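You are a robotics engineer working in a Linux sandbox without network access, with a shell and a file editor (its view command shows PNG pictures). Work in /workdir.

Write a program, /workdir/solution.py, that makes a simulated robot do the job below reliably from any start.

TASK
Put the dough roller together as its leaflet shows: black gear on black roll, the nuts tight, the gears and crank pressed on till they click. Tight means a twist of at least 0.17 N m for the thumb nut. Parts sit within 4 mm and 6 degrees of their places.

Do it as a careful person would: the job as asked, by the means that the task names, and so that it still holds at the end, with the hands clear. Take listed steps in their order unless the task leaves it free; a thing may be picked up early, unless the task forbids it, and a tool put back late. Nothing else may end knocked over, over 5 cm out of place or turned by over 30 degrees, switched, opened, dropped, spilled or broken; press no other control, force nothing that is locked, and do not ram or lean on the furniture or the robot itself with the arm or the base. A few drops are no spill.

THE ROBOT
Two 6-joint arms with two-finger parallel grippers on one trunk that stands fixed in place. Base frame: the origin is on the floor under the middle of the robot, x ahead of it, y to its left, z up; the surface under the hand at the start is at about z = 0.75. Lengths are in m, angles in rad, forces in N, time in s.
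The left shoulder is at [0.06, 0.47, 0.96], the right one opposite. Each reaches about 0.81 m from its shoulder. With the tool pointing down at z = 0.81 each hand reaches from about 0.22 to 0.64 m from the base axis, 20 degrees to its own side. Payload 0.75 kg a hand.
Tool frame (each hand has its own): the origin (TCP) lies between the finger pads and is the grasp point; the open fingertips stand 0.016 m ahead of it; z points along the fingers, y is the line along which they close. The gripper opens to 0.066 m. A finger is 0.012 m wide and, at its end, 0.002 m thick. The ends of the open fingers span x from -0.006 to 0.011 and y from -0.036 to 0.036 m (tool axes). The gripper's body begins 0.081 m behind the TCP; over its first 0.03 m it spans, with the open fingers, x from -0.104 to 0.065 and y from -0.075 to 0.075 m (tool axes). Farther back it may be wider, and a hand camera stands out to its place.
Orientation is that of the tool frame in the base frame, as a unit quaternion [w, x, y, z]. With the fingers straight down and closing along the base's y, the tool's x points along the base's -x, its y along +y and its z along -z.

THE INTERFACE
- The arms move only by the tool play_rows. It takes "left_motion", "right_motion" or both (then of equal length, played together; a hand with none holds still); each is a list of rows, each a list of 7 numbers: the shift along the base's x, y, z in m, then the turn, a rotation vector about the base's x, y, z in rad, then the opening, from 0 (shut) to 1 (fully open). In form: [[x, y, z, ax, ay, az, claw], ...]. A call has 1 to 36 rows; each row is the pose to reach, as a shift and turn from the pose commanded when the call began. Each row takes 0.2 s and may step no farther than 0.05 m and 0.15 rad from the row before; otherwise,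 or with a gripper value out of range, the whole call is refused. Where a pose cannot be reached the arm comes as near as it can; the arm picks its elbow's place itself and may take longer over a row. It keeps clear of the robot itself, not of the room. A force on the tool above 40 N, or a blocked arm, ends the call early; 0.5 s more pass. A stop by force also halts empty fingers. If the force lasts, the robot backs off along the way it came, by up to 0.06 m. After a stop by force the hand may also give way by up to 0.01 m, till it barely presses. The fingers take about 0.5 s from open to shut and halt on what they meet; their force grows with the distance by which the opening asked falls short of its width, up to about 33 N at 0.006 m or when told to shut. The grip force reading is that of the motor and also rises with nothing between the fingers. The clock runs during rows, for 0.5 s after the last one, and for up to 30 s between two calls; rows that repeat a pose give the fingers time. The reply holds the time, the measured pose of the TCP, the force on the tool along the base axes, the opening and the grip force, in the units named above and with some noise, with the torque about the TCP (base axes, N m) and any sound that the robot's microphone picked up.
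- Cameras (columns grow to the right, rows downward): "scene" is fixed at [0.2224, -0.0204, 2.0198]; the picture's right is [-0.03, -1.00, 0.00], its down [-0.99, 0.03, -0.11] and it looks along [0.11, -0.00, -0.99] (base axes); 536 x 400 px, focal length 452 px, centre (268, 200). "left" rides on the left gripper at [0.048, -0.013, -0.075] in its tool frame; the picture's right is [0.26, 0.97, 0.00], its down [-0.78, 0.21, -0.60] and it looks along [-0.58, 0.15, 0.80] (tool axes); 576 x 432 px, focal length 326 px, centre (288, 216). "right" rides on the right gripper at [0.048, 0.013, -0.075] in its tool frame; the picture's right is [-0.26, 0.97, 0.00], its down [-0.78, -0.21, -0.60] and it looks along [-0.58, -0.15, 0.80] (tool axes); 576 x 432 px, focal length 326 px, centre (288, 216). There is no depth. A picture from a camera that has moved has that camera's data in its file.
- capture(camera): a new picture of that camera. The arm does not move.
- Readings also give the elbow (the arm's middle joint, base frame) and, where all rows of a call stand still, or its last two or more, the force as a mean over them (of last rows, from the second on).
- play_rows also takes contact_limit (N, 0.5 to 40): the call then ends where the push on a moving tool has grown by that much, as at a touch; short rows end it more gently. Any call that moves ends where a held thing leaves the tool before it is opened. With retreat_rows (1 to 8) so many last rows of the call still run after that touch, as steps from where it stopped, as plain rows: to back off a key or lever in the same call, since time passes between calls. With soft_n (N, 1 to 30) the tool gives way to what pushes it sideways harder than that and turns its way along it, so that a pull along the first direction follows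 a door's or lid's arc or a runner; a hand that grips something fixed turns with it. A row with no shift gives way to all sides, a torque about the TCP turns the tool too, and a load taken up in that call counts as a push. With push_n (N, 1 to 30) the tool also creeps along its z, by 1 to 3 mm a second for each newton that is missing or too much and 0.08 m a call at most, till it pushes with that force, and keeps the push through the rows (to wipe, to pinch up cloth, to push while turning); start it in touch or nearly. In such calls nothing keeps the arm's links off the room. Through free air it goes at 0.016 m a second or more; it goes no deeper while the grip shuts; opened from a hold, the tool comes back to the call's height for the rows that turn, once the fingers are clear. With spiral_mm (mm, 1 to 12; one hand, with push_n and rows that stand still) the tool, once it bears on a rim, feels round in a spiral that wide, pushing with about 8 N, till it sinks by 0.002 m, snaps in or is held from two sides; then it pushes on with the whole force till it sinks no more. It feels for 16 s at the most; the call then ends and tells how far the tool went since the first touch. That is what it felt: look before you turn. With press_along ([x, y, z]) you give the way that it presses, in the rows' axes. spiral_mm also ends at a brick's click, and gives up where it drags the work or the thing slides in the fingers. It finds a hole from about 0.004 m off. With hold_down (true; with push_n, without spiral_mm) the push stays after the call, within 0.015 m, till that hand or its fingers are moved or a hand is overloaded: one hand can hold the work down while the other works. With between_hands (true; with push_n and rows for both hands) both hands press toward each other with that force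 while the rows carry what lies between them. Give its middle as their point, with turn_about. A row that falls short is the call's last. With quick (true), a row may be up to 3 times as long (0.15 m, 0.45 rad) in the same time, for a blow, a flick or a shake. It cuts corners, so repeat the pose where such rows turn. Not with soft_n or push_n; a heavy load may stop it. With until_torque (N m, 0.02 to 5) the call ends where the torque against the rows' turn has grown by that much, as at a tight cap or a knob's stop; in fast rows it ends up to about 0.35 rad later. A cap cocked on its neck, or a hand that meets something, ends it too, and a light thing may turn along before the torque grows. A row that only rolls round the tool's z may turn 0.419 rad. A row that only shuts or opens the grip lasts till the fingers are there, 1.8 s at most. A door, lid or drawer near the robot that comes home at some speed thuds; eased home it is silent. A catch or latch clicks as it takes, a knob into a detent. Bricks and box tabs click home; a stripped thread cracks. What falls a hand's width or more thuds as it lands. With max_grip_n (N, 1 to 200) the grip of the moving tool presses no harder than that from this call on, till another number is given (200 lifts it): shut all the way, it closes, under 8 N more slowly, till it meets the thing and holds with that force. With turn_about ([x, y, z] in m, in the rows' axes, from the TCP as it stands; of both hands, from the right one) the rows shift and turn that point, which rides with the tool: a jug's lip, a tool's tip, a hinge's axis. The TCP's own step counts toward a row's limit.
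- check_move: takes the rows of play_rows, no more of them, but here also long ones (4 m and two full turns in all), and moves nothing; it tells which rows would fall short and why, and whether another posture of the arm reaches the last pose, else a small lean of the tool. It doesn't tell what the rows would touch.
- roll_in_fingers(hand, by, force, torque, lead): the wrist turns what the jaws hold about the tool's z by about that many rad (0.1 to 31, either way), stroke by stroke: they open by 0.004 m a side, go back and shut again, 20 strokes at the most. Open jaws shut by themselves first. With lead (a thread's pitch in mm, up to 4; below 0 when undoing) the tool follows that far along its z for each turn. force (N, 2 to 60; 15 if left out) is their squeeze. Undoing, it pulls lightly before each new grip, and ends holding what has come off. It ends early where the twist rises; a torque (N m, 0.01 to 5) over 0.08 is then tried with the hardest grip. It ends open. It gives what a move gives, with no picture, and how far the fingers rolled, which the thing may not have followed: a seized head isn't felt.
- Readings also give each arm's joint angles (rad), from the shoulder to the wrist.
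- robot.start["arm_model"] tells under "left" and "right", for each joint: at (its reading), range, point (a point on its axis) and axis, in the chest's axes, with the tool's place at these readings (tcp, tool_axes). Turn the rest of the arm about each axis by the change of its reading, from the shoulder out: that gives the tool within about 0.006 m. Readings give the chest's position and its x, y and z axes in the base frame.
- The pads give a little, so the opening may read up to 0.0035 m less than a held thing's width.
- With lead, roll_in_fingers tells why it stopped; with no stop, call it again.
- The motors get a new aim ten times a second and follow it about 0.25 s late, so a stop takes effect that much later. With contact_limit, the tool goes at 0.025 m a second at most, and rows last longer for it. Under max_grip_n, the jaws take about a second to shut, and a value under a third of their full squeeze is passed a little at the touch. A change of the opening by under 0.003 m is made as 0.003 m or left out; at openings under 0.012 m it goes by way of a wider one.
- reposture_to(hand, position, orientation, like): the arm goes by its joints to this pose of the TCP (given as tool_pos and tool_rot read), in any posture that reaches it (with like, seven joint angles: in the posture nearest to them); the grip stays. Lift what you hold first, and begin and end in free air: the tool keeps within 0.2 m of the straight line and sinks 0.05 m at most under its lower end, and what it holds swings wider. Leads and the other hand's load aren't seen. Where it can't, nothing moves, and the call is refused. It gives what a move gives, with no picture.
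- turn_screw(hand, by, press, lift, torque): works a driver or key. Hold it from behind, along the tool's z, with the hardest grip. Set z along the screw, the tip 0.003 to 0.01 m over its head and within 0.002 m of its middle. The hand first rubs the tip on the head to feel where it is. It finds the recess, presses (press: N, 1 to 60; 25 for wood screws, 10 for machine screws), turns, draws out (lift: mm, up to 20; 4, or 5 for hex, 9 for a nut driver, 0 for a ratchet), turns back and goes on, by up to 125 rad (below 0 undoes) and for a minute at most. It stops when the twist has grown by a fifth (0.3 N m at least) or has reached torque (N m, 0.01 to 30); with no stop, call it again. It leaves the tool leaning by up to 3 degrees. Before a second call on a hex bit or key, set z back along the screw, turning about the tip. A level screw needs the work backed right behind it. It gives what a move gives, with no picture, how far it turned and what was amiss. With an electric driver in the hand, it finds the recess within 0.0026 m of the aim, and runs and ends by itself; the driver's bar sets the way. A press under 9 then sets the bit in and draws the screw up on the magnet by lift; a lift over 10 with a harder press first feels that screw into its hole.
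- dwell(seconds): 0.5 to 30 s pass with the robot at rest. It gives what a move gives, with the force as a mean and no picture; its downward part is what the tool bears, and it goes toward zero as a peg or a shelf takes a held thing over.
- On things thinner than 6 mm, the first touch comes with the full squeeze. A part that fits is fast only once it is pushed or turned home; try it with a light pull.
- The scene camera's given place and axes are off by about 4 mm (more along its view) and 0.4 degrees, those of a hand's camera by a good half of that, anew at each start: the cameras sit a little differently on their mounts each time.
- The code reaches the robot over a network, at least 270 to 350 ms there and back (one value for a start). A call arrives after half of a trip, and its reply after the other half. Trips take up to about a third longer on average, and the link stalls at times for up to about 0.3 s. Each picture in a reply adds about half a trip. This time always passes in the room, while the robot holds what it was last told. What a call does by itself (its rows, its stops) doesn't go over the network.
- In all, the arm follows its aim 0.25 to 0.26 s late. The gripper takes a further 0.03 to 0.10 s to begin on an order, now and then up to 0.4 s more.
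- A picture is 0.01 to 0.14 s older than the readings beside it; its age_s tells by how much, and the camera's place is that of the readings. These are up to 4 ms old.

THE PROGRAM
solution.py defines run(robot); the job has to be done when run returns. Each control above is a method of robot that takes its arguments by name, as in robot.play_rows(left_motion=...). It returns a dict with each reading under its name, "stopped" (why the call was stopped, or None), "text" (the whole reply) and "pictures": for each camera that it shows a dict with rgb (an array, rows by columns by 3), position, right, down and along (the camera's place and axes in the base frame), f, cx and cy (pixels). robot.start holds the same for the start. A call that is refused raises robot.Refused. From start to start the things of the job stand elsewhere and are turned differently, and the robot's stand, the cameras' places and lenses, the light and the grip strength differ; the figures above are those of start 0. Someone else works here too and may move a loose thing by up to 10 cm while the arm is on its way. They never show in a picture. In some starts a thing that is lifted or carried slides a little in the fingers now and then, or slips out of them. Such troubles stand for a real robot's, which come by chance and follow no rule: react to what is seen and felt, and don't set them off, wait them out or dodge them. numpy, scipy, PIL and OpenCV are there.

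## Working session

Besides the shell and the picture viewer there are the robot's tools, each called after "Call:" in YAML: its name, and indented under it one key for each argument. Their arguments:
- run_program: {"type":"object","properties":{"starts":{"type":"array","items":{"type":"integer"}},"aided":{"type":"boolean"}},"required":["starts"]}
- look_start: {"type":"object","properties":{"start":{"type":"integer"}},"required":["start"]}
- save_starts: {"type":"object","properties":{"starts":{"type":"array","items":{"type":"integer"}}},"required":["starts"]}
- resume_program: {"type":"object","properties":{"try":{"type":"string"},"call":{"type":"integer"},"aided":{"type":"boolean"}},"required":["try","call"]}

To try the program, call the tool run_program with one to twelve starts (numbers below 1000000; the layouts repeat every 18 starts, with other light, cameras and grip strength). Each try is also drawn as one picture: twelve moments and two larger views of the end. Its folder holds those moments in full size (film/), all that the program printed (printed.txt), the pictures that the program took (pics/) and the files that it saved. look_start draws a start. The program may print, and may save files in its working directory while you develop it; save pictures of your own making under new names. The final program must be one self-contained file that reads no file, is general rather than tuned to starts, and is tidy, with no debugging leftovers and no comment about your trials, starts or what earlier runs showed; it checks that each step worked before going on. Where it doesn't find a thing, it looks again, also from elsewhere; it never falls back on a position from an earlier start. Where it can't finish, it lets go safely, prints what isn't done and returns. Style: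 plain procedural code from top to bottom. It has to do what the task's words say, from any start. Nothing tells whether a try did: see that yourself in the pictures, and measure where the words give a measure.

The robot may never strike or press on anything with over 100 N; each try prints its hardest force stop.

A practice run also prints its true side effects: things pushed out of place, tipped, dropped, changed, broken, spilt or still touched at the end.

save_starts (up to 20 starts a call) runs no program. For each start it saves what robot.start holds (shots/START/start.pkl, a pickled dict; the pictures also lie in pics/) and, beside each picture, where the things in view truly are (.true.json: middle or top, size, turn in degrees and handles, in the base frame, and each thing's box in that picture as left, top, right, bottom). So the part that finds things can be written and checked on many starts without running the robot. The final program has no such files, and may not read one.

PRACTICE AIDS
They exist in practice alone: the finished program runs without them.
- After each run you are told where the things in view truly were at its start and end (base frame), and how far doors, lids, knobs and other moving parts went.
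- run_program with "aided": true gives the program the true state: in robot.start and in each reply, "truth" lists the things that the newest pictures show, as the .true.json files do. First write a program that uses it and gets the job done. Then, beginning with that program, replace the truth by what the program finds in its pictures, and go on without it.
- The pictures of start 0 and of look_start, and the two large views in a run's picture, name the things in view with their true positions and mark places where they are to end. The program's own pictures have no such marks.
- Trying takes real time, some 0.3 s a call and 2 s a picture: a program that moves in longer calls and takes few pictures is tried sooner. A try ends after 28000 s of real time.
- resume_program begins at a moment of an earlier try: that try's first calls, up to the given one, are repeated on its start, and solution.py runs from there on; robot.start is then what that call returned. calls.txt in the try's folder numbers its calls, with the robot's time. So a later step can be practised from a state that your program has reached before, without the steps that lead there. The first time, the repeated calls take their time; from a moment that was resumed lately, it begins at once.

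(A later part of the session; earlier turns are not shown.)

View /workdir/pics/m.png

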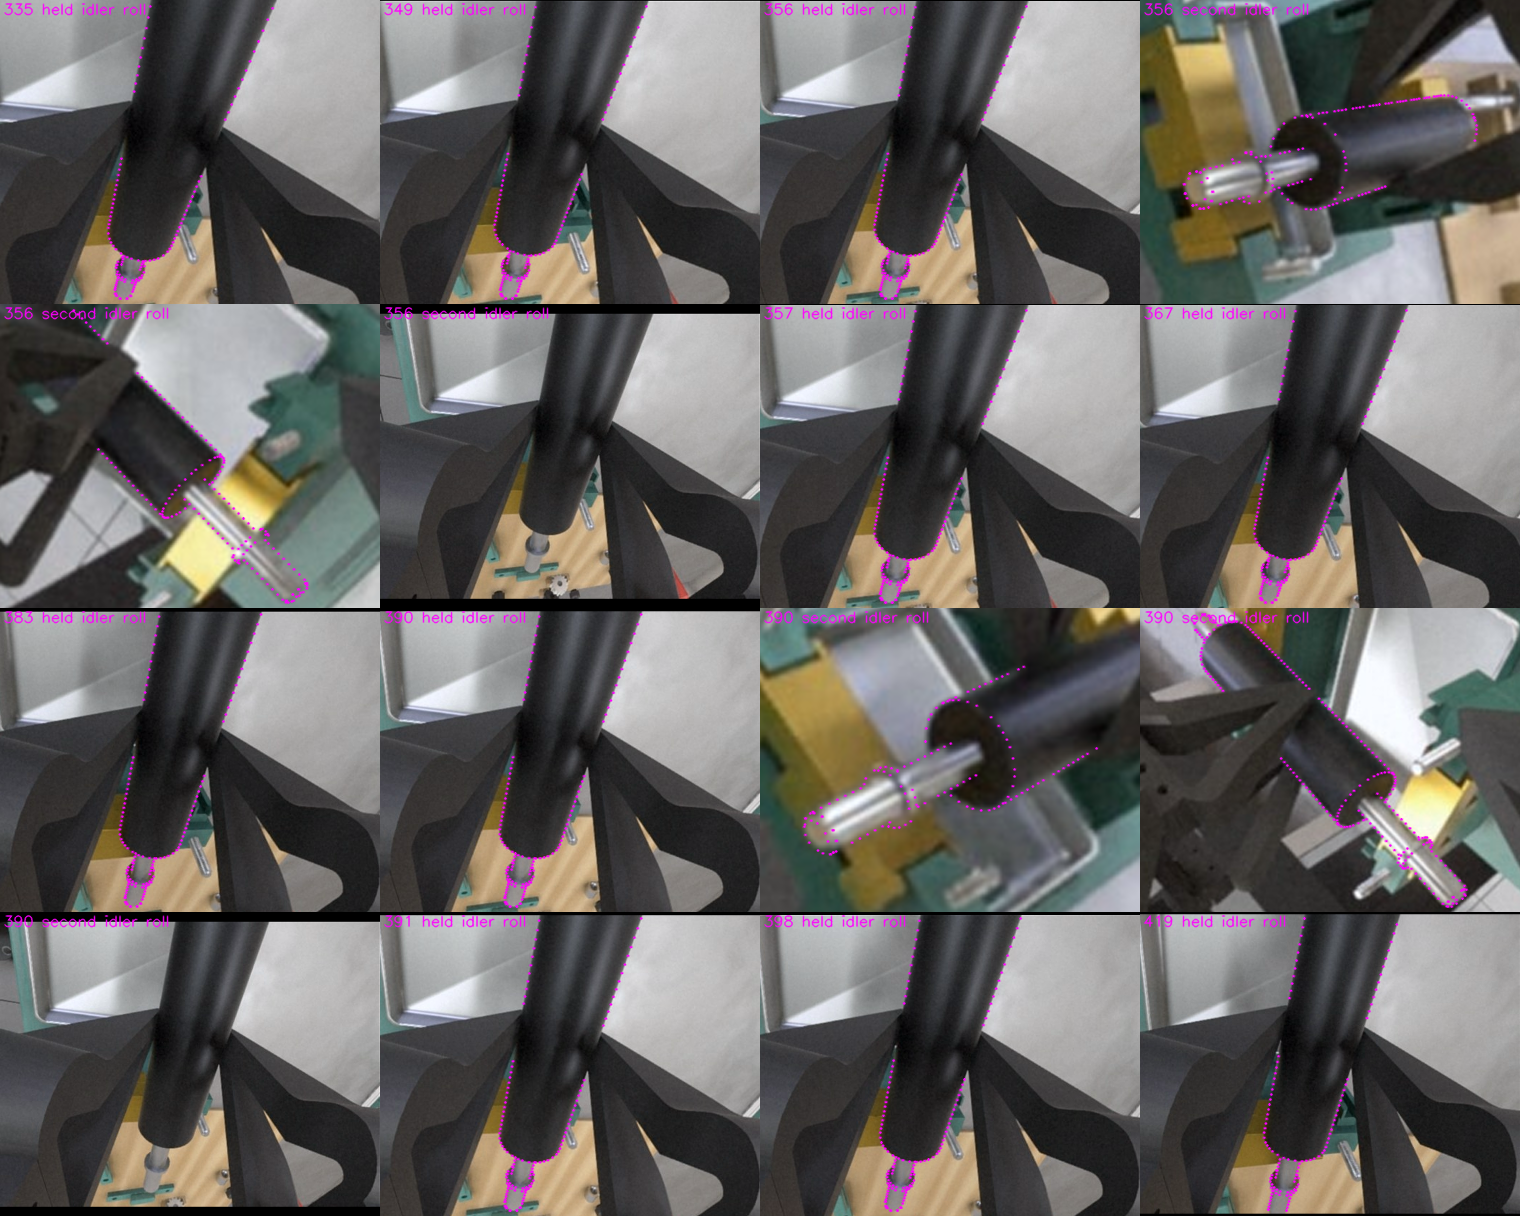

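```bash
cd /workdir; wc -l src/*.py; ls tries 2>/dev/null | tail -15; ls
```

```text
   175 src/10_geom.py
    96 src/20_parts.py
   117 src/30_kinematics.py
   335 src/40_vision.py
    79 src/45_calibration.py
   236 src/50_finding.py
   134 src/55_clearance.py
   219 src/60_moving.py
   185 src/65_survey.py
    86 src/70_grasps.py
   171 src/72_planning.py
   192 src/75_handling.py
   133 src/77_pushing.py
   330 src/80_fitting.py
   143 src/85_frame.py
   177 src/90_job.py
  2808 total
__pycache__
bak
build.sh
dev
list_truth.py
list_truth2.py
pics
runs
shots
solution.py
src
start0
truth.txt
```

```bash
cd /workdir; cat src/80_fitting.py
```

```text
# ---------------------------------------------------------------- putting parts into their seats

GIVE = np.array([6.4, 3.5, 2.2, 14, 7.4, 75]) * 1e-3
NUT_TWIST = 0.3
WRIST_END = 2.7


def move_frame(T):
    """The frame has been shifted, and with it all that is mounted on it."""
    frame = things_named('frame')[0]
    shift = lying_at(T[:3, 3], np.arctan2(T[1, 0], T[0, 0])) @ inv(lying_at(frame['T'][:3, 3], np.arctan2(frame['T'][1, 0], frame['T'][0, 0])))
    for thing in [frame] + [step['thing'] for step in STEPS if step['thing']]:
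        thing['T'] = shift @ thing['T']


def fit_frame(views, others=()):
    """The frame in some views: where it is believed to be or, if that fits clearly better, shifted."""
    frame = things_named('frame')[0]
    fits = [fit(views, frame['shape'], frame['T'], belief([spread, spread, 0.0003, 0.001, 0.001, 5 * spread]), reaches, all_but(frame) + list(others), 2)
            for spread, reaches in ((0.001, (10, 7, 5, 3, 2)), (0.008, (26, 18, 12, 8, 5, 3, 2)))]
    steady, moved = (found['edges'] @ found['counts'] / (found['counts'].sum() + 20) for found in fits)
    found = fits[int(moved > steady + 0.03)]
    note('  frame', round(steady, 2), round(moved, 2), found['counts'], difference(found['seen'][-1], frame['T']) * [1000, 1000, 1000, 57, 57, 57])  #dev
    snap('frame', views, frame['shape'], found['seen'], all_but(frame))  #dev
    if max(steady, moved) < 0.22 and found['counts'].sum() > 200:
        frame['lost'] = True
        raise Setback('the frame is not where it was')
    if moved > max(steady + 0.1, 0.55) and found['counts'].sum() > 200 and mismatch(frame['shape'], fits[1]['T'], frame['T']) > 0.008:
        note('FRAME MOVED')  #dev
        move_frame(fits[1]['T'])
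    return found


def frame_seen(view):
    """The frame's pose as this view shows it, which takes the arm's remaining error out."""
    found = fit_frame([view])
    return found['seen'][0] if found['edges'][0] > 0.25 and found['counts'][0] > 30 else frame_pose()


def anchor(views, others=()):
    """Sets the cameras' poses right by the frame in their pictures."""
    found = fit_frame(views, others)
    for view, seen, edges, count in zip(views, found['seen'], found['edges'], found['counts']):
        if edges > 0.25 and count > 30:
            view['T'] = frame_pose() @ inv(seen) @ view['T']


def second_look(arm):
    """One camera tells badly how the held part lies. The other hand's looks from the side, and the part's pose is corrected."""
    thing, helper, tool = arm['held'], other_arm(arm), tool_of(arm)
    shape, blinded, pad = thing['shape'], is_blinded(arm), apply(tool, (0, 0, 0.01))
    fingers = [solid + EY * arm['width'] / 2 for solid in KINDS['finger']['solids']]
    gripper = dict(shape=make_shape(mirrored(fingers, 1) + [box(*(corners.T.ravel() / MM)) for corners in BODY], 20), T=tool)
    others, thing['T'] = all_but(thing) + [gripper], tool @ thing['in hand']
    views = close_views(helper, marks_of(thing), 2 + blinded, others, [] if blinded else [dict(T=tool @ arm['mount'])])
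    park(helper)
    view = look(arm['hand'])
    see_held(arm, view)
    in_camera, count = inv(view['T']) @ thing['T'], len(views)
    views += [] if blinded else [view]
    if not count:
        return
    anchor(views, [gripper])
    own = view['T'] @ in_camera

    def fitted(T, reaches):
        return judge(views, shape, fit(views, shape, T, belief([0.004] * 3 + [0.03] * 3), reaches, others, 0.5), others)
    found = max([fitted(own, reaches) for reaches in ((6, 4, 3, 2), (14, 10, 7, 5, 3, 2))], key=lambda f: f['quality'])
    changes = [np.r_[0, 0, 0, angle * tool[:3, 1]] for angle in (0.12, -0.12, 0.25, -0.25, 0.4, -0.4, 0.55, -0.55)]
    changes += [np.r_[tool[:3, [0, 2]] @ slide, 0, 0, 0] for slide in circle(0.006, sides=6)]
    slid = max([fitted(nudged(own, change, pad), (14, 10, 7, 5, 3, 2)) for change in changes], key=lambda f: f['quality'])
    note('  second look', round(found['quality'], 2), round(slid['quality'], 2), found['counts'], found['edges'], *[difference(inv(frame_pose()) @ aligned(shape, f['T'], own), inv(frame_pose()) @ own) * [1000, 1000, 1000, 57, 57, 57] for f in (found, slid)], truth_error(shape, found['T']))  #dev
    found = slid if slid['quality'] > found['quality'] + 0.04 else found
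    snap('second', views, shape, found['seen'], others)  #dev
    if found['quality'] > 0.3 and found['counts'][:count].sum() > 25:
        T = aligned(shape, found['T'], own)
        thing['in hand'] = thing['in hand'] @ inv(own) @ T
        if mismatch(shape, T, own) < 0.004:
            thing['correction'] = thing['correction'] @ inv(own) @ T
        else:
            thing.update({'as gripped': thing['in hand'], 'correction': np.eye(4)})


def leading_point(shape, T, way):
    """The middle of the side of a part that goes in first."""
    corners = apply(T, shape['corners'])
    return T[:3, 3] + way * np.max((corners - T[:3, 3]) @ way)


def left_to_go(arm, T, way):
    return (T[:3, 3] - (tool_of(arm) @ arm['held']['in hand'])[:3, 3]) @ way


def seat_seen(arm, place, step):
    """Looks at the held part and the frame. Returns the pose of the seat (place, in the frame's axes) and the way in."""
    view = look(arm['hand'])
    see_held(arm, view)
    frame = frame_pose() if is_blinded(arm) else frame_seen(view)
    return frame @ place, frame[:3, :3] @ step['way']


def hover(arm, place, step, height, within=0.4 * MM):
    """Lines the held part up with its seat, at a height before it."""
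    shape = arm['held']['shape']
    for _ in range(3):
        T, way = seat_seen(arm, place, step)
        tool = tool_for(arm, shifted(T, -way * height))
        far = miss(arm, tool)
        if far > 0.003:
            glide(arm, tool, 0.006)
        line_up(arm, tool, leading_point(shape, shifted(T, -way * height), way), way, min(shape['radius'], 0.05), within)
        if far < 15 * within:
            break
    return T, way


def check_hold(arm, place):
    """Makes sure that the hand will have room at the seat, with the part as it now lies in the fingers."""
    if hand_room(tool_for(arm, frame_pose() @ place)[None], arm['held']['grasp']['opening'], obstacles())[0] < -0.0015:
        raise Setback(f"the {arm['held']['shape']['name']} has turned too far in the fingers")


def come_before(arm, hold, place, step):
    """Carries the held part to where it is still clear of the frame, and lines it up there."""
    T, way, cloud = frame_pose() @ place, frame_pose()[:3, :3] @ step['way'], obstacles()
    check_hold(arm, place)
    height = step['entry'] + 0.013
    q = nearest_posture(arm, tool_for(arm, shifted(T, -way * height)), hold['q'])
    while clearance(arm, q, arm['width'], cloud)[0] < 0.009 and height < step['entry'] + 0.05:
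        if not np.any(np.abs(postures(arm, tool_for(arm, shifted(T, -way * (height + 0.005))))[0] - q).max(1) < 0.5):
            break
        height += 0.005
        q = nearest_posture(arm, tool_for(arm, shifted(T, -way * height)), q)
    travel(arm, q)
    if height > step['entry'] + 0.014:
        hover(arm, place, step, height, 0.8 * MM)


def rub(arm, way, radius):
    """Takes the held part round a small loop with the light joints, while it bears gently along the way."""
    shape, centre, along = arm['held']['shape'], arm['q'], np.outer(way, way)
    point = leading_point(shape, tool_of(arm) @ arm['held']['in hand'], way)
    J, outward = jacobian(arm, centre, point), unit(np.cross(way, point - arm['shoulder']))
    weights = np.block([[np.eye(3), 0 * along], [0 * along, min(shape['radius'], 0.05) * (0.35 * np.eye(3) + 0.65 * along)]])
    angles = np.linspace(0, 2 * np.pi, 17)[:, None]
    ring = np.cos(angles) * outward + np.sin(angles) * np.cross(way, outward)
    loop = np.c_[radius * ring, np.sin(3 * angles) * way * min(0.4 * radius / shape['radius'], 0.03)]
    A = weights @ J
    qs = centre + np.linalg.solve(A.T @ A + np.diag([1e-5, 10, 2e-3, 1e-5, 1e-5, 1e-5]), A.T @ weights @ loop.T).T
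    ways = np.clip(np.diff(np.vstack([centre, qs]), axis=0) / 0.0006, -1, 1) * (1, 0, 1, 1, 1, 1)
    ways[0, 2] = 0
    aims = resting_aim(arm, qs) + 0.9 * ways * friction_band(arm, centre) + GIVE * ((4 * way + 0.6 * np.cross(way, ring)) @ J[:3])
    play({arm['hand']: np.vstack([aims, resting_aim(arm, qs[-1]) + GIVE * (4 * way @ J[:3])])})


def feel_in(arm, T, way, end, enough):
    """Slides the held part on till it is so far from its seat (end), in short steps that keep any touch gentle.
    Where it is held up farther out than is enough, it is rubbed round the spot till it slips in."""
    radii, lead, left, rubbed_at = [], 0, left_to_go(arm, T, way), np.inf
    log = []  #dev
    while left > end and not has_lost(arm):
        stride = np.clip(left - end + 0.001, 0.0025, 0.0035)
        follow(arm, straight(arm, tool_for(arm, shifted(T, -way * (left - stride - lead))), 0.0018), hold=1)
        gone = left - left_to_go(arm, T, way)
        lead = np.clip(lead + 0.5 * (stride - gone), -0.002, 0.002)
        log.append(where(arm, T, way))  #dev
        if gone < 0.35 * stride:
            if left < rubbed_at - 0.004:
                radii, rubbed_at = [0.003, 0.0022, 0.0013], left
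            if left - gone < enough or not radii:
                break
            rub(arm, way, radii.pop())
            lead /= 2
            log.append('R' + where(arm, T, way))  #dev
        left = left_to_go(arm, T, way)
    note('  feel', ' '.join(log))  #dev


def enter(arm, place, step, entry, end, enough):
    """Puts the held part in from a height (entry) and looks whether it has come far enough. Returns the seat's pose and the way in."""
    across = np.eye(3)[np.abs(step['way']) < 0.5]
    for attempt, offset in enumerate(np.vstack([np.zeros((3, 2)), circle(0.002, sides=4)]) @ across):
        if is_blinded(arm) and attempt == 0:
            hover(arm, place, step, entry + 0.006, 1.5 * MM)
        if is_blinded(arm) or attempt in (1, 2, 5):
            second_look(arm)
            check_hold(arm, place)
        T, way = hover(arm, shifted(place, offset), step, entry + 0.003)
        feel_in(arm, T, way, end, enough)
        seen, way = seat_seen(arm, place, step)
        note('  entry', step['name'], attempt, round(left_to_go(arm, T, way) * 1000, 1), 'seen', where(arm, seen, way), 'of', enough * 1000)  #dev
        if left_to_go(arm, seen, way) < enough + min(attempt, 2) * MM:
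            return seen, way
        glide(arm, shifted(tool_of(arm), -way * max(entry + 0.004 - left_to_go(arm, seen, way), 0.005)), 0.005)
    raise Setback(f"the {step['name']} does not go in")


def start_in(arm, place, step, started):
    """Brings the held part as far as it goes without force. The cover passes the nuts and the gears a little aside."""
    name, entry = step['name'], 0.008 if started else step['entry']
    if started and name in FASTENED:
        return seat_seen(arm, place, step)
    if name in PRESSED:
        return enter(arm, place, step, entry, entry - 0.009, entry - 0.006)
    if name == 'nut':
        return enter(arm, place, step, entry, 0.003, 0.009)
    if name == 'cover':
        return enter(arm, shifted(place, 0.0025 * EX), step, entry, 0.0105, 0.0125)
    return enter(arm, place, step, entry, -0.004, 0.003)


def lower_cover(arm, T, way):
    """Leans the cover's outer wall on the boss that guides it and slides it down."""
    T = shifted(T, -0.004 * T[:3, 0])
    glide(arm, tool_for(arm, shifted(T, -way * 0.0105)))
    feel_in(arm, T, way, -0.004, 0.003)
    return True


def bed_in(arm, T, way):
    """Rubs the tray on the base, so that it drops between the ridges that hold it."""
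    rub(arm, way, 0.0025)
    note('  bedded', where(arm, T, way))  #dev
    return True


def press_on(arm, T, way):
    """Presses a gear or the crank along its shaft till it snaps home. The joints are aimed so that the push is straight."""
    SOUNDS.clear()
    force, left = 0, left_to_go(arm, T, way)
    for _ in range(40):
        stride = 0.008 if left > 0.012 else 0.003
        aims = aims_along(arm, straight(arm, tool_for(arm, shifted(T, -way * (left - stride))), 0.002))[0]
        play({arm['hand']: aims + GIVE * (way @ jacobian(arm, arm['q'], T[:3, 3] - way * left)[:3]) * force})
        gone, left = left - left_to_go(arm, T, way), left_to_go(arm, T, way)
        note('  press', force, 'left', round(left * 1000, 1), felt(arm), difference(tool_of(arm), tool_for(arm, shifted(T, -way * left))) * [1000, 1000, 1000, 57, 57, 57])  #dev
        if any('snap' in sound or 'click' in sound for sound in SOUNDS):
            return True
        if force > 42 or left < -0.012 or has_lost(arm):
            break
        force = force + 4 if gone < 0.4 * stride else max(force - 2 * (gone > stride), 0)
    return False


def tighten(arm):
    """Turns on in small steps with the full grip. Returns whether the twist rose to what a tight nut takes."""
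    set_fingers(arm, 0, max_grip_n=200)
    twists = [0]
    for turned in range(16):
        reply = spin(arm, 0.06 if twists[-1] < 0.18 else 0.03)
        twists.append(-np.array(reply[arm['hand'] + '_torque']) @ tool_of(arm)[:3, 2])
        note('   twist', round(twists[-1], 2), round(arm['q'][5], 3))  #dev
        if twists[-1] > NUT_TWIST or (turned > 3 and twists[-1] < 0.11):
            break
    return max(twists) > NUT_TWIST - 0.05


def screw_on(arm, T, way):
    """Runs a nut down its stud with strokes of the wrist and tightens it. The fingertips stay above the bar's rib."""
    if not is_along_stud(arm['held']['grasp']):
        return False
    turned = 0
    for _ in range(14):
        set_fingers(arm, 0, max_grip_n=15)
        if arm['width'] < 0.019:
            break
        before = arm['q'][5] * arm['side']
        stopped = spin(arm, max(WRIST_END - 0.6 - before, 0.01), until_torque=0.12)['stopped']
        turned += arm['q'][5] * arm['side'] - before
        note('  stroke', round(turned, 1), bool(stopped), in_frame(arm), felt(arm))  #dev
        if (stopped or turned > 36 or arm['held'].get('started')) and tighten(arm):
            return True
        set_fingers(arm, 0.0315, max_grip_n=200)
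        R = tool_of(arm)[:3, :3]
        tool = pose(T[:3, 3] - way * (0.0095 + TIP), turn(np.cross(R[:, 2], way)) @ R)
        if miss(arm, tool) > 0.0018:
            glide(arm, tool, 0.004, 0.0015)
        spin(arm, -WRIST_END - arm['q'][5] * arm['side'])
    return False


def drive_home(arm, T, way, name):
    """Finishes what was started. Returns whether it felt right; the part stays where it is in any case."""
    finish = press_on if name in PRESSED else {'nut': screw_on, 'cover': lower_cover, 'tray': bed_in}.get(name)
    try:
        return not finish or finish(arm, T, way)
    except Setback as setback:
        note('SETBACK in finishing', setback)  #dev
        return False


def is_seated(step, offset):
    """Whether a part is in its place. The rolls have some end play, which the gears and the crank share; the tray has play too,
    but must lie flat. A nut's lean can't be told, and the crank turns freely."""
    name = step['name']
    play = 0.003 * (name in PRESSED or 'roll' in name)
    shift = offset[:3] - np.clip(offset[0], -play, play) * EX
    if name == 'tray':
        return norm(shift[:2]) < 0.0042 and abs(shift[2]) < 0.002 and norm(offset[3:5]) < 0.02 and abs(offset[5]) < 0.075
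    return norm(shift[:2]) < 0.003 and abs(shift[2]) < 0.0028 and (name == 'nut' or norm(offset[3 + (name == 'crank'):]) < 0.075)


def check_seat(arm, thing, step):
    """Measures how a part sits in the frame. Returns its offset from its place (a shift and a turn in the frame's axes),
    or None if it is not clearly seen there."""
    shape, others, views = thing['shape'], all_but(thing), [look(arm['hand'])]
    home = aligned(shape, frame_pose() @ step['T'], thing['T'])

    def fitted(T, spreads, reaches):
        prior = belief(spreads, frame_pose()[:3, :3])
        return judge(views, shape, fit(views, shape, T, prior, reaches, others, 0.5), others)
    for count in (1, 2):
        views += close_views(arm, marks_of(thing), count, others, views)
        anchor(views)
        free = max([fitted(T, [0.004] * 3 + [0.08] * 3, (12, 8, 6, 4, 3, 2)) for T in (home, thing['T'])], key=lambda f: f['quality'])
        slid = shifted(home, np.clip(free['T'][:3, 3] - home[:3, 3], -0.004, 0.004) * (1, 1, 0))
        seated = max([fitted(T, [0.002, 0.002, 0.0005, 0.005, 0.005, 0.02], (5, 4, 3, 2)) for T in (home, slid)], key=lambda f: f['quality'])
        found = free if free['quality'] > seated['quality'] + 0.04 else seated
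        T = aligned(shape, found['T'], home)
        offset = difference(inv(frame_pose()) @ T, inv(frame_pose()) @ home)
        note('  seat', round(seated['quality'], 2), round(free['quality'], 2), found['counts'], offset * [1000, 1000, 1000, 57, 57, 57], 'truth', truth_seat(step))  #dev
        snap('seat', views[-count - 1:], shape, found['seen'][-count - 1:], others)  #dev
        if found['quality'] > 0.4 and is_seated(step, offset):
            break
    if found['quality'] < 0.33:
        return None
    thing.update(T=T, views=views)
    return offset
```

```bash
cd /workdir; cat src/90_job.py src/70_grasps.py
```

```text
# ---------------------------------------------------------------- the job

def easiest_part(steps):
    """The part to fetch next for one of these seats; one that was left half in comes first."""
    name = steps[0]['name']
    for step in steps:
        if step['thing']:
            return step['thing']
    if not any(thing['state'] == 'loose' for thing in things_named(name)):
        take_stock(look_round(), 0.3)
    things = [thing for thing in things_named(name) if thing['state'] == 'loose']
    if not things:
        raise Setback(f'no {name} is to be seen')
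    return things[0] if len(things) == 1 else min(things, key=lambda thing: min(plan(thing, steps)['cost'], 30) + thing.get('setbacks', 0))


def lying_on(points, margin, *ignored):
    """The loose parts that come within a margin of some points."""
    tree = cKDTree(points)
    return [thing for thing in loose_things() if not thing.get('started') and all(thing is not other for other in ignored)
            and tree.query(apply(thing['T'], cloud_of(thing['shape']))[:, :points.shape[1]])[0].min() < margin]


def make_room(thing, steps):
    """Moves aside a loose part that keeps the hand from this one or from its seat; failing that, slides this one to a better place."""
    spots = np.array([middle_of(thing)] + [(frame_pose() @ step['T'])[:3, 3] for step in steps])
    others = sorted([other for other in loose_things() if other is not thing], key=lambda other: norm(spots - middle_of(other)).min())[:4]
    if plan(thing, steps, others)['cost'] == np.inf:
        return push_free(thing)
    for ignored in [[other] for other in others] + [others[:count] for count in range(2, len(others) + 1)]:
        if plan(thing, steps, ignored)['cost'] < np.inf:
            return put_aside(ignored[-1], (spots[:, None] + np.c_[circle(0.06), np.zeros(24)]).reshape(-1, 3))


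def mount(arm, hold, step):
    """Puts the held part into its seat, lets go and checks it. A part that is left on its way in is marked as started."""
    thing, name, started = arm['held'], step['name'], arm['held'].get('started')
    if started:
        place = aligned(thing['shape'], step['T'], inv(frame_pose()) @ thing['T'])
    else:
        place = inv(frame_pose()) @ hold['T']
        come_before(arm, hold, place, step)
    thing['way'] = frame_pose()[:3, :3] @ step['way'] * (step['entry'] + 0.015)
    home = drive_home(arm, *start_in(arm, place, step, started), name)
    step['thing'], thing['started'] = thing, name in FASTENED
    let_go(arm, thing['grasp']['opening'])
    if name == 'crank':
        call('dwell', seconds=25)
    offset = None if name in PRESSED and home else check_seat(arm, thing, step)
    if offset is None and name in FASTENED and home:
        offset, thing['T'] = np.zeros(6), frame_pose() @ step['T']
    if offset is None:
        thing['started'] = False
    elif (home or name in PRESSED and started) and is_seated(step, offset):
        step['done'], thing['state'], thing['started'] = True, 'fixed', False
    elif name in FASTENED:
        thing['started'] = norm(np.cross(offset[:3], step['way'])) < 0.004 and -offset[:3] @ step['way'] < step['entry'] - 0.003
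    else:
        thing['started'] = name in ('tray', 'cover') and norm(offset[:3]) < 0.015


def work_on(steps):
    """One carry toward filling one of some seats for the same kind of part."""
    thing = easiest_part(steps)
    for other in lying_on(apply(frame_pose() @ steps[0]['T'], cloud_of(thing['shape'])), 0.003, thing, *things_named(steps[0]['name']))[:1]:
        return put_aside(other, apply(frame_pose(), FOOTPRINT))
    if thing.get('started'):
        steps = [step for step in steps if step['thing'] is thing]
    else:
        inspect(thing)
    way = plan(thing, steps)
    note('PLAN', steps[0]['name'], round(float(way['cost']), 1), *(way['cost'] < np.inf and (way['start']['arm']['hand'], way['start']['grasp']['point'] * 1000, way['start']['tool'][:3, 2], way['end']['tool'][:3, 2], way['step'] and way['step']['T'][:2, 3] * 1000) or ()))  #dev
    if way['cost'] == np.inf and thing.get('started'):
        raise Setback(f"no way to take hold of the {steps[0]['name']} again")
    if way['cost'] == np.inf:
        return make_room(thing, steps)
    thing['setbacks'] = thing.get('setbacks', 0) + 1
    if thing['setbacks'] % 3 == 0 and 'way' not in thing and thing['shape']['round_about'] is None:
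        return push_free(thing)
    arm, step = way['start']['arm'], way['step']
    pick(thing, way['start'])
    thing['setbacks'] = 0
    for other in steps:
        other['thing'] = thing if thing.get('started') else None
    if not step:
        way['start']['grasp']['cost'] += 0.2
        return set_down(arm, way['end'])
    keep(cam='state', state=state(), call=NOW['calls'], tag='picked')  #dev
    mount(arm, way['end'], step)
    note('STEP', step['name'], 'done' if step['done'] else 'NOT DONE')  #dev
    keep(cam='state', state=state(), call=NOW['calls'], tag=step['name'])  #dev


def withdraw(arm):
    """Takes a hand out of a tight spot: a held part back along its way in, an empty hand back along its fingers."""
    thing = arm['held']
    if thing and not thing.get('started'):
        way, qs = way_out(thing), [arm['q']]
        for distance in np.arange(0.005, norm(way) + 0.04, 0.005):
            options = postures(arm, shifted(tool_of(arm), -unit(way) * distance))[0]
            qs += [q for q in options if np.abs(q - qs[-1]).max() < 0.3][:1]
        tight = np.flatnonzero(clearance(arm, qs, arm['width'], obstacles()) < 0.008)
        if len(tight) and len(qs) > 1:
            follow(arm, qs[1:tight[-1] + 3])
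    elif thing or arm['claw'] == 0 or clearance(arm, arm['q'], arm['width'], obstacles())[0] < 0.004:
        let_go(arm, max(arm['width'] + 0.008, 0.02))


def recover():
    """After a setback: frees both hands and, if need be, finds the frame again."""
    for thing in things_named('tray', 'cover'):
        thing['started'] = False
    for arm in ARMS.values():
        for remedy in (check_grip, withdraw, lambda arm: arm['held'] and put_down(arm)):
            try:
                remedy(arm)
            except Setback as setback:
                note('RECOVERY SETBACK', setback)  #dev
                continue
    if things_named('frame')[0].get('lost'):
        find_frame_again()
        things_named('frame')[0]['lost'] = False


def keep_trying(task, finished, attempts):
    """Repeats a task till it is finished, putting things right after each setback."""
    troubled = False
    for _ in range(attempts):
        try:
            if troubled:
                recover()
            if finished():
                break
            troubled = any(arm['held'] for arm in ARMS.values())
            if not troubled:
                task()
        except Setback as setback:
            note('SETBACK', setback)  #dev
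            troubled = True
    return finished()


def assemble():
    for name in dict.fromkeys(step['name'] for step in STEPS):
        steps = [step for step in STEPS if step['name'] == name]
        if not keep_trying(lambda: work_on([step for step in steps if not step['done']]), lambda: all(step['done'] for step in steps), 10 + 6 * len(steps)):
            return


def get_ready():
    views = survey()
    if take_stock(views, 0.45):
        take_stock(views + look_round(), 0.3)
    keep(cam='state', state=state(), call=NOW['calls'], tag='surveyed')  #dev
    keep_trying(bring_frame_near, lambda: norm(working_place()[:3, 3] - frame_pose()[:3, 3]) < 0.009, 12)
    keep(cam='state', state=state(), call=NOW['calls'], tag='ready')  #dev


def clear_hands():
    recover()
    for arm in ARMS.values():
        park(arm)


def run(robot):
    LINK['robot'] = robot
    set_up_arms(robot.start)
    try:
        get_ready()
        assemble()
        clear_hands()
    except Setback as setback:
        print(f'Stopped: {setback}.')
    missing = [step['name'] for step in STEPS if not step['done']]
    print('Not done: ' + ', '.join(missing) if missing else 'The dough roller is put together.')


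# ---------------------------------------------------------------- how the parts are held and where they go

def pinch(point, axis, width, bites=(7,), cost=0.0, slack=6, pad=2.5, towards=None, spins=range(0, 360, 15)):
    """Two facing spots on a part, in mm. bites: how far the fingertips may reach past them; slack: the room beside each open finger;
    spins: by how many degrees about the axis the fingers may point away from the direction towards."""
    axis = unit(axis)
    z = np.cross(EX if abs(axis[0]) < 0.9 else EY, axis) if towards is None else towards
    return dict(point=np.array(point) * MM, axis=axis, width=width * MM, bites=np.array(bites) * MM, cost=cost, pad=pad * MM,
                opening=np.clip(width + 2 * slack, 13, 66) * MM, turns=np.c_[np.cross(axis, z), axis, z] @ turns(1, np.radians(spins)))


def across_x(degrees):
    return np.array([0, np.cos(np.radians(degrees)), np.sin(np.radians(degrees))])


ROLL_PINCHES = [pinch((x, 0, 0), EY, 30, (7, 4), abs(x) / 12, 4) for x in (3, -12, 18)]
GEAR_PINCHES = [pinch((19.5, 0, 0), EY, 20.7, (5, 3), 0, 4), pinch((6, 0, 0), EY, 34, (6,), 1.5, 4), pinch((12.1, 0, 0), EX, 24.2, (7,), 2)]
PINCHES = {
    'frame': [pinch((x, y, 82), EY, 24.8, (8,)) for x in (-70.1, 70.1) for y in (-42.6, 42.6)] + [pinch((x, 0, 58), EX, 15.8, (8,), 0.3) for x in (-70.1, 70.1)],
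    'tray': [pinch((x, 60.5, 12), across_x(-5), 4.2, (7, 4), abs(x) / 30, 5) for x in (0, -12, 12, -28, 28)]
            + [pinch((45.5, y, 12), across_x(-5)[[1, 0, 2]], 4.2, (7, 4), abs(y) / 30, 5) for y in (0, -30, 30)],
    'block': [pinch((0, 0, 18), EX, 23, (9, 5)), pinch((0, 22, 9), EX, 23, (6,), 1.2), pinch((0, 0, 13), EZ, 26, (7,), 0.5), pinch((0, 25, 13), EZ, 26, (7,), 1.2)]
             + [pinch((x, 0, 22), EY, 59.2, (4, 2), 1.2) for x in (0, 2)],
    'drive roll': ROLL_PINCHES,
    'idler roll': ROLL_PINCHES,
    'bar': [pinch((0, 0, 15), EX, 12, (4.8, 2.5)), pinch((0, 0, 16), EY, 40, (5, 3), 0.5), pinch((3, 0, 18), EY, 40, (5, 3), 0.7), pinch((0, 0, 10), EZ, 20, (5,), 0.8), pinch((0, 32, 4), EX, 16, (3,), 1.5)],
    'nut': [pinch((0, 0, 11), EY, 24, (7, 4), 0, 5, 0), pinch((0, 0, 8.5), EZ, 17, (6,), 0.8)],
    'white gear': GEAR_PINCHES,
    'black gear': GEAR_PINCHES,
    'cover': [pinch((1, 0, 106), EY, 11.4, (8, 4), 0.6), pinch((1, 0, 106), EX, 20, (8, 4))]
             + [pinch((-7, y, z), EY, 2.5, (6,), 1.5) for y in (-37.75, 37.75) for z in (4, 50)] + [pinch((0, y, 60), EX, 31.4, (8,), 1.5) for y in (-36, 36)]
             + [pinch((14, y, 55), EY, width, (6,), 1.2, 3) for y, width in ((-31.15, 15.7), (15.4, 47.2))],
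    'crank': [pinch((15.5, 0, 0), across_x(a), 19.8, (6, 4), 0, 5) for a in range(0, 180, 15)]
             + [pinch((x, 0, -52), across_x(a), 19.2, (6,), 1.5, 5) for a in range(0, 180, 45) for x in (22, 42)] + [pinch((7.25, 0, -26), EX, 4.5, (4,), 1.5)],
    'guard': [pinch((x, 12, 54), EY, 27.9, (9,), abs(x) / 40) for x in (0, -30, 30)] + [pinch((x, 0, 36), EY, 3.8, (8,), 1) for x in (-42, 42)]
             + [pinch((x, 15, 54), EZ, 4, (5, 2), 0.5 + abs(x) / 60, 4) for x in (0, -44, 44)]
             + [pinch((x, y, z), across_x(a), width, (0, -1.2), cost + abs(x) / 30, 4, towards=across_x(a - 90), spins=(-15, 0, 15))
                for x in (0, -20, 20) for y, z, a, width, cost in ((7.35, 27.65, 78, 58, 1.5), (11.5, 27.4, 70, 60.8, 1))]
             + [pinch((49.3 * s, 18.3, 54), EZ, 4, (0,), 3, 4, 3.2, EY, (38, -38)) for s in (1, -1)],
    'chute': [pinch((x, y, 54.2 + 0.522 * (y + 25.2)), EX, 2.5, (4.5, 2.5), abs(y) / 40) for x in (-51.45, 51.45) for y in (-15, 3, 21)]
             + [pinch((x, 0, 12), EY, 3.6, (7,), 1 + abs(x) / 60) for x in (0, -45, 45)]
             + [pinch((0, y, 44.2 + 0.522 * (y + 25.2)), across_x(117.6), 2.7, (7,), 0.5) for y in (-17, 23)]}


def twins_of(shape):
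    """The turns that leave a shape looking the same."""
    if shape['round_about'] is not None:
        return poses(np.zeros(3), turns(int(shape['round_about'].argmax()), np.radians(np.arange(0, 360, 15))))
    return poses(np.zeros(3), turns(2, np.radians([0, 180] if shape['twofold'] else [0])))


def grasps_of(shape):
    """All grasps in which the gripper fits round a shape; 'tools' holds the tool's pose in the shape's axes for each twin."""
    if 'grasps' not in shape:
        shape['grasps'], points, known = [], np.vstack([shape['edge'], shape['skin'][::2]]), set()
        for spot in PINCHES[shape['name']]:
            for R in np.vstack([spot['turns'], spot['turns'] * (-1, -1, 1)]):
                for rank, bite in enumerate(spot['bites']):
                    tools = twins_of(shape) @ pose(spot['point'] - R @ (spot['pad'], 0, TIP - bite), R)
                    keys = {tuple(np.round(tool.ravel() * 2000 + 0.123)) for tool in tools}
                    if not keys & known:
                        known |= keys
                        held = apply(inv(tools[0]), points)
                        if hand_gap(held, spot['width']).min() > -0.0007 and hand_gap(np.vstack([held, held[::3] + 0.015 * EZ]), spot['opening']).min() > 0.0012:
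                            shape['grasps'].append(dict(spot, tools=tools, cost=spot['cost'] + 0.3 * rank))
    return shape['grasps']


def seat(name, place, entry, way=-EZ):
    """A part's place in the frame's axes, the way it goes in and how far before its place it first meets something (mm)."""
    return dict(name=name, T=pose(np.array(place) * MM), entry=entry * MM, way=way, thing=None, done=False)


STEPS = ([seat('tray', (0, 0, 11.5), 77)] + [seat('block', (x, 0, 66), 26) for x in (-70.1, 70.1)]
         + [seat('idler roll', (0, 15.5, 84), 20), seat('drive roll', (0, -15.5, 84), 20)] + [seat('bar', (x, 0, 92), 22) for x in (-70.1, 70.1)]
         + [seat('nut', (x, y, 100), 14) for x, y in ((70.1, 44.1), (-70.1, -44.1), (-70.1, 44.1), (70.1, -44.1))]
         + [seat('black gear', (87, 15.5, 84), 22.5, -EX), seat('white gear', (87, -15.5, 84), 50.5, -EX), seat('cover', (98.6, 0, 11.5), 106),
            seat('crank', (117, -15.5, 84), 20.5, -EX), seat('guard', (0, -46.1, 60.5), 27.5), seat('chute', (0, 46.1, 60.5), 27.5)])
PRESSED = ('black gear', 'white gear', 'crank')
FASTENED = PRESSED + ('nut',)


def frame_pose():
    return things_named('frame')[0]['T']
```

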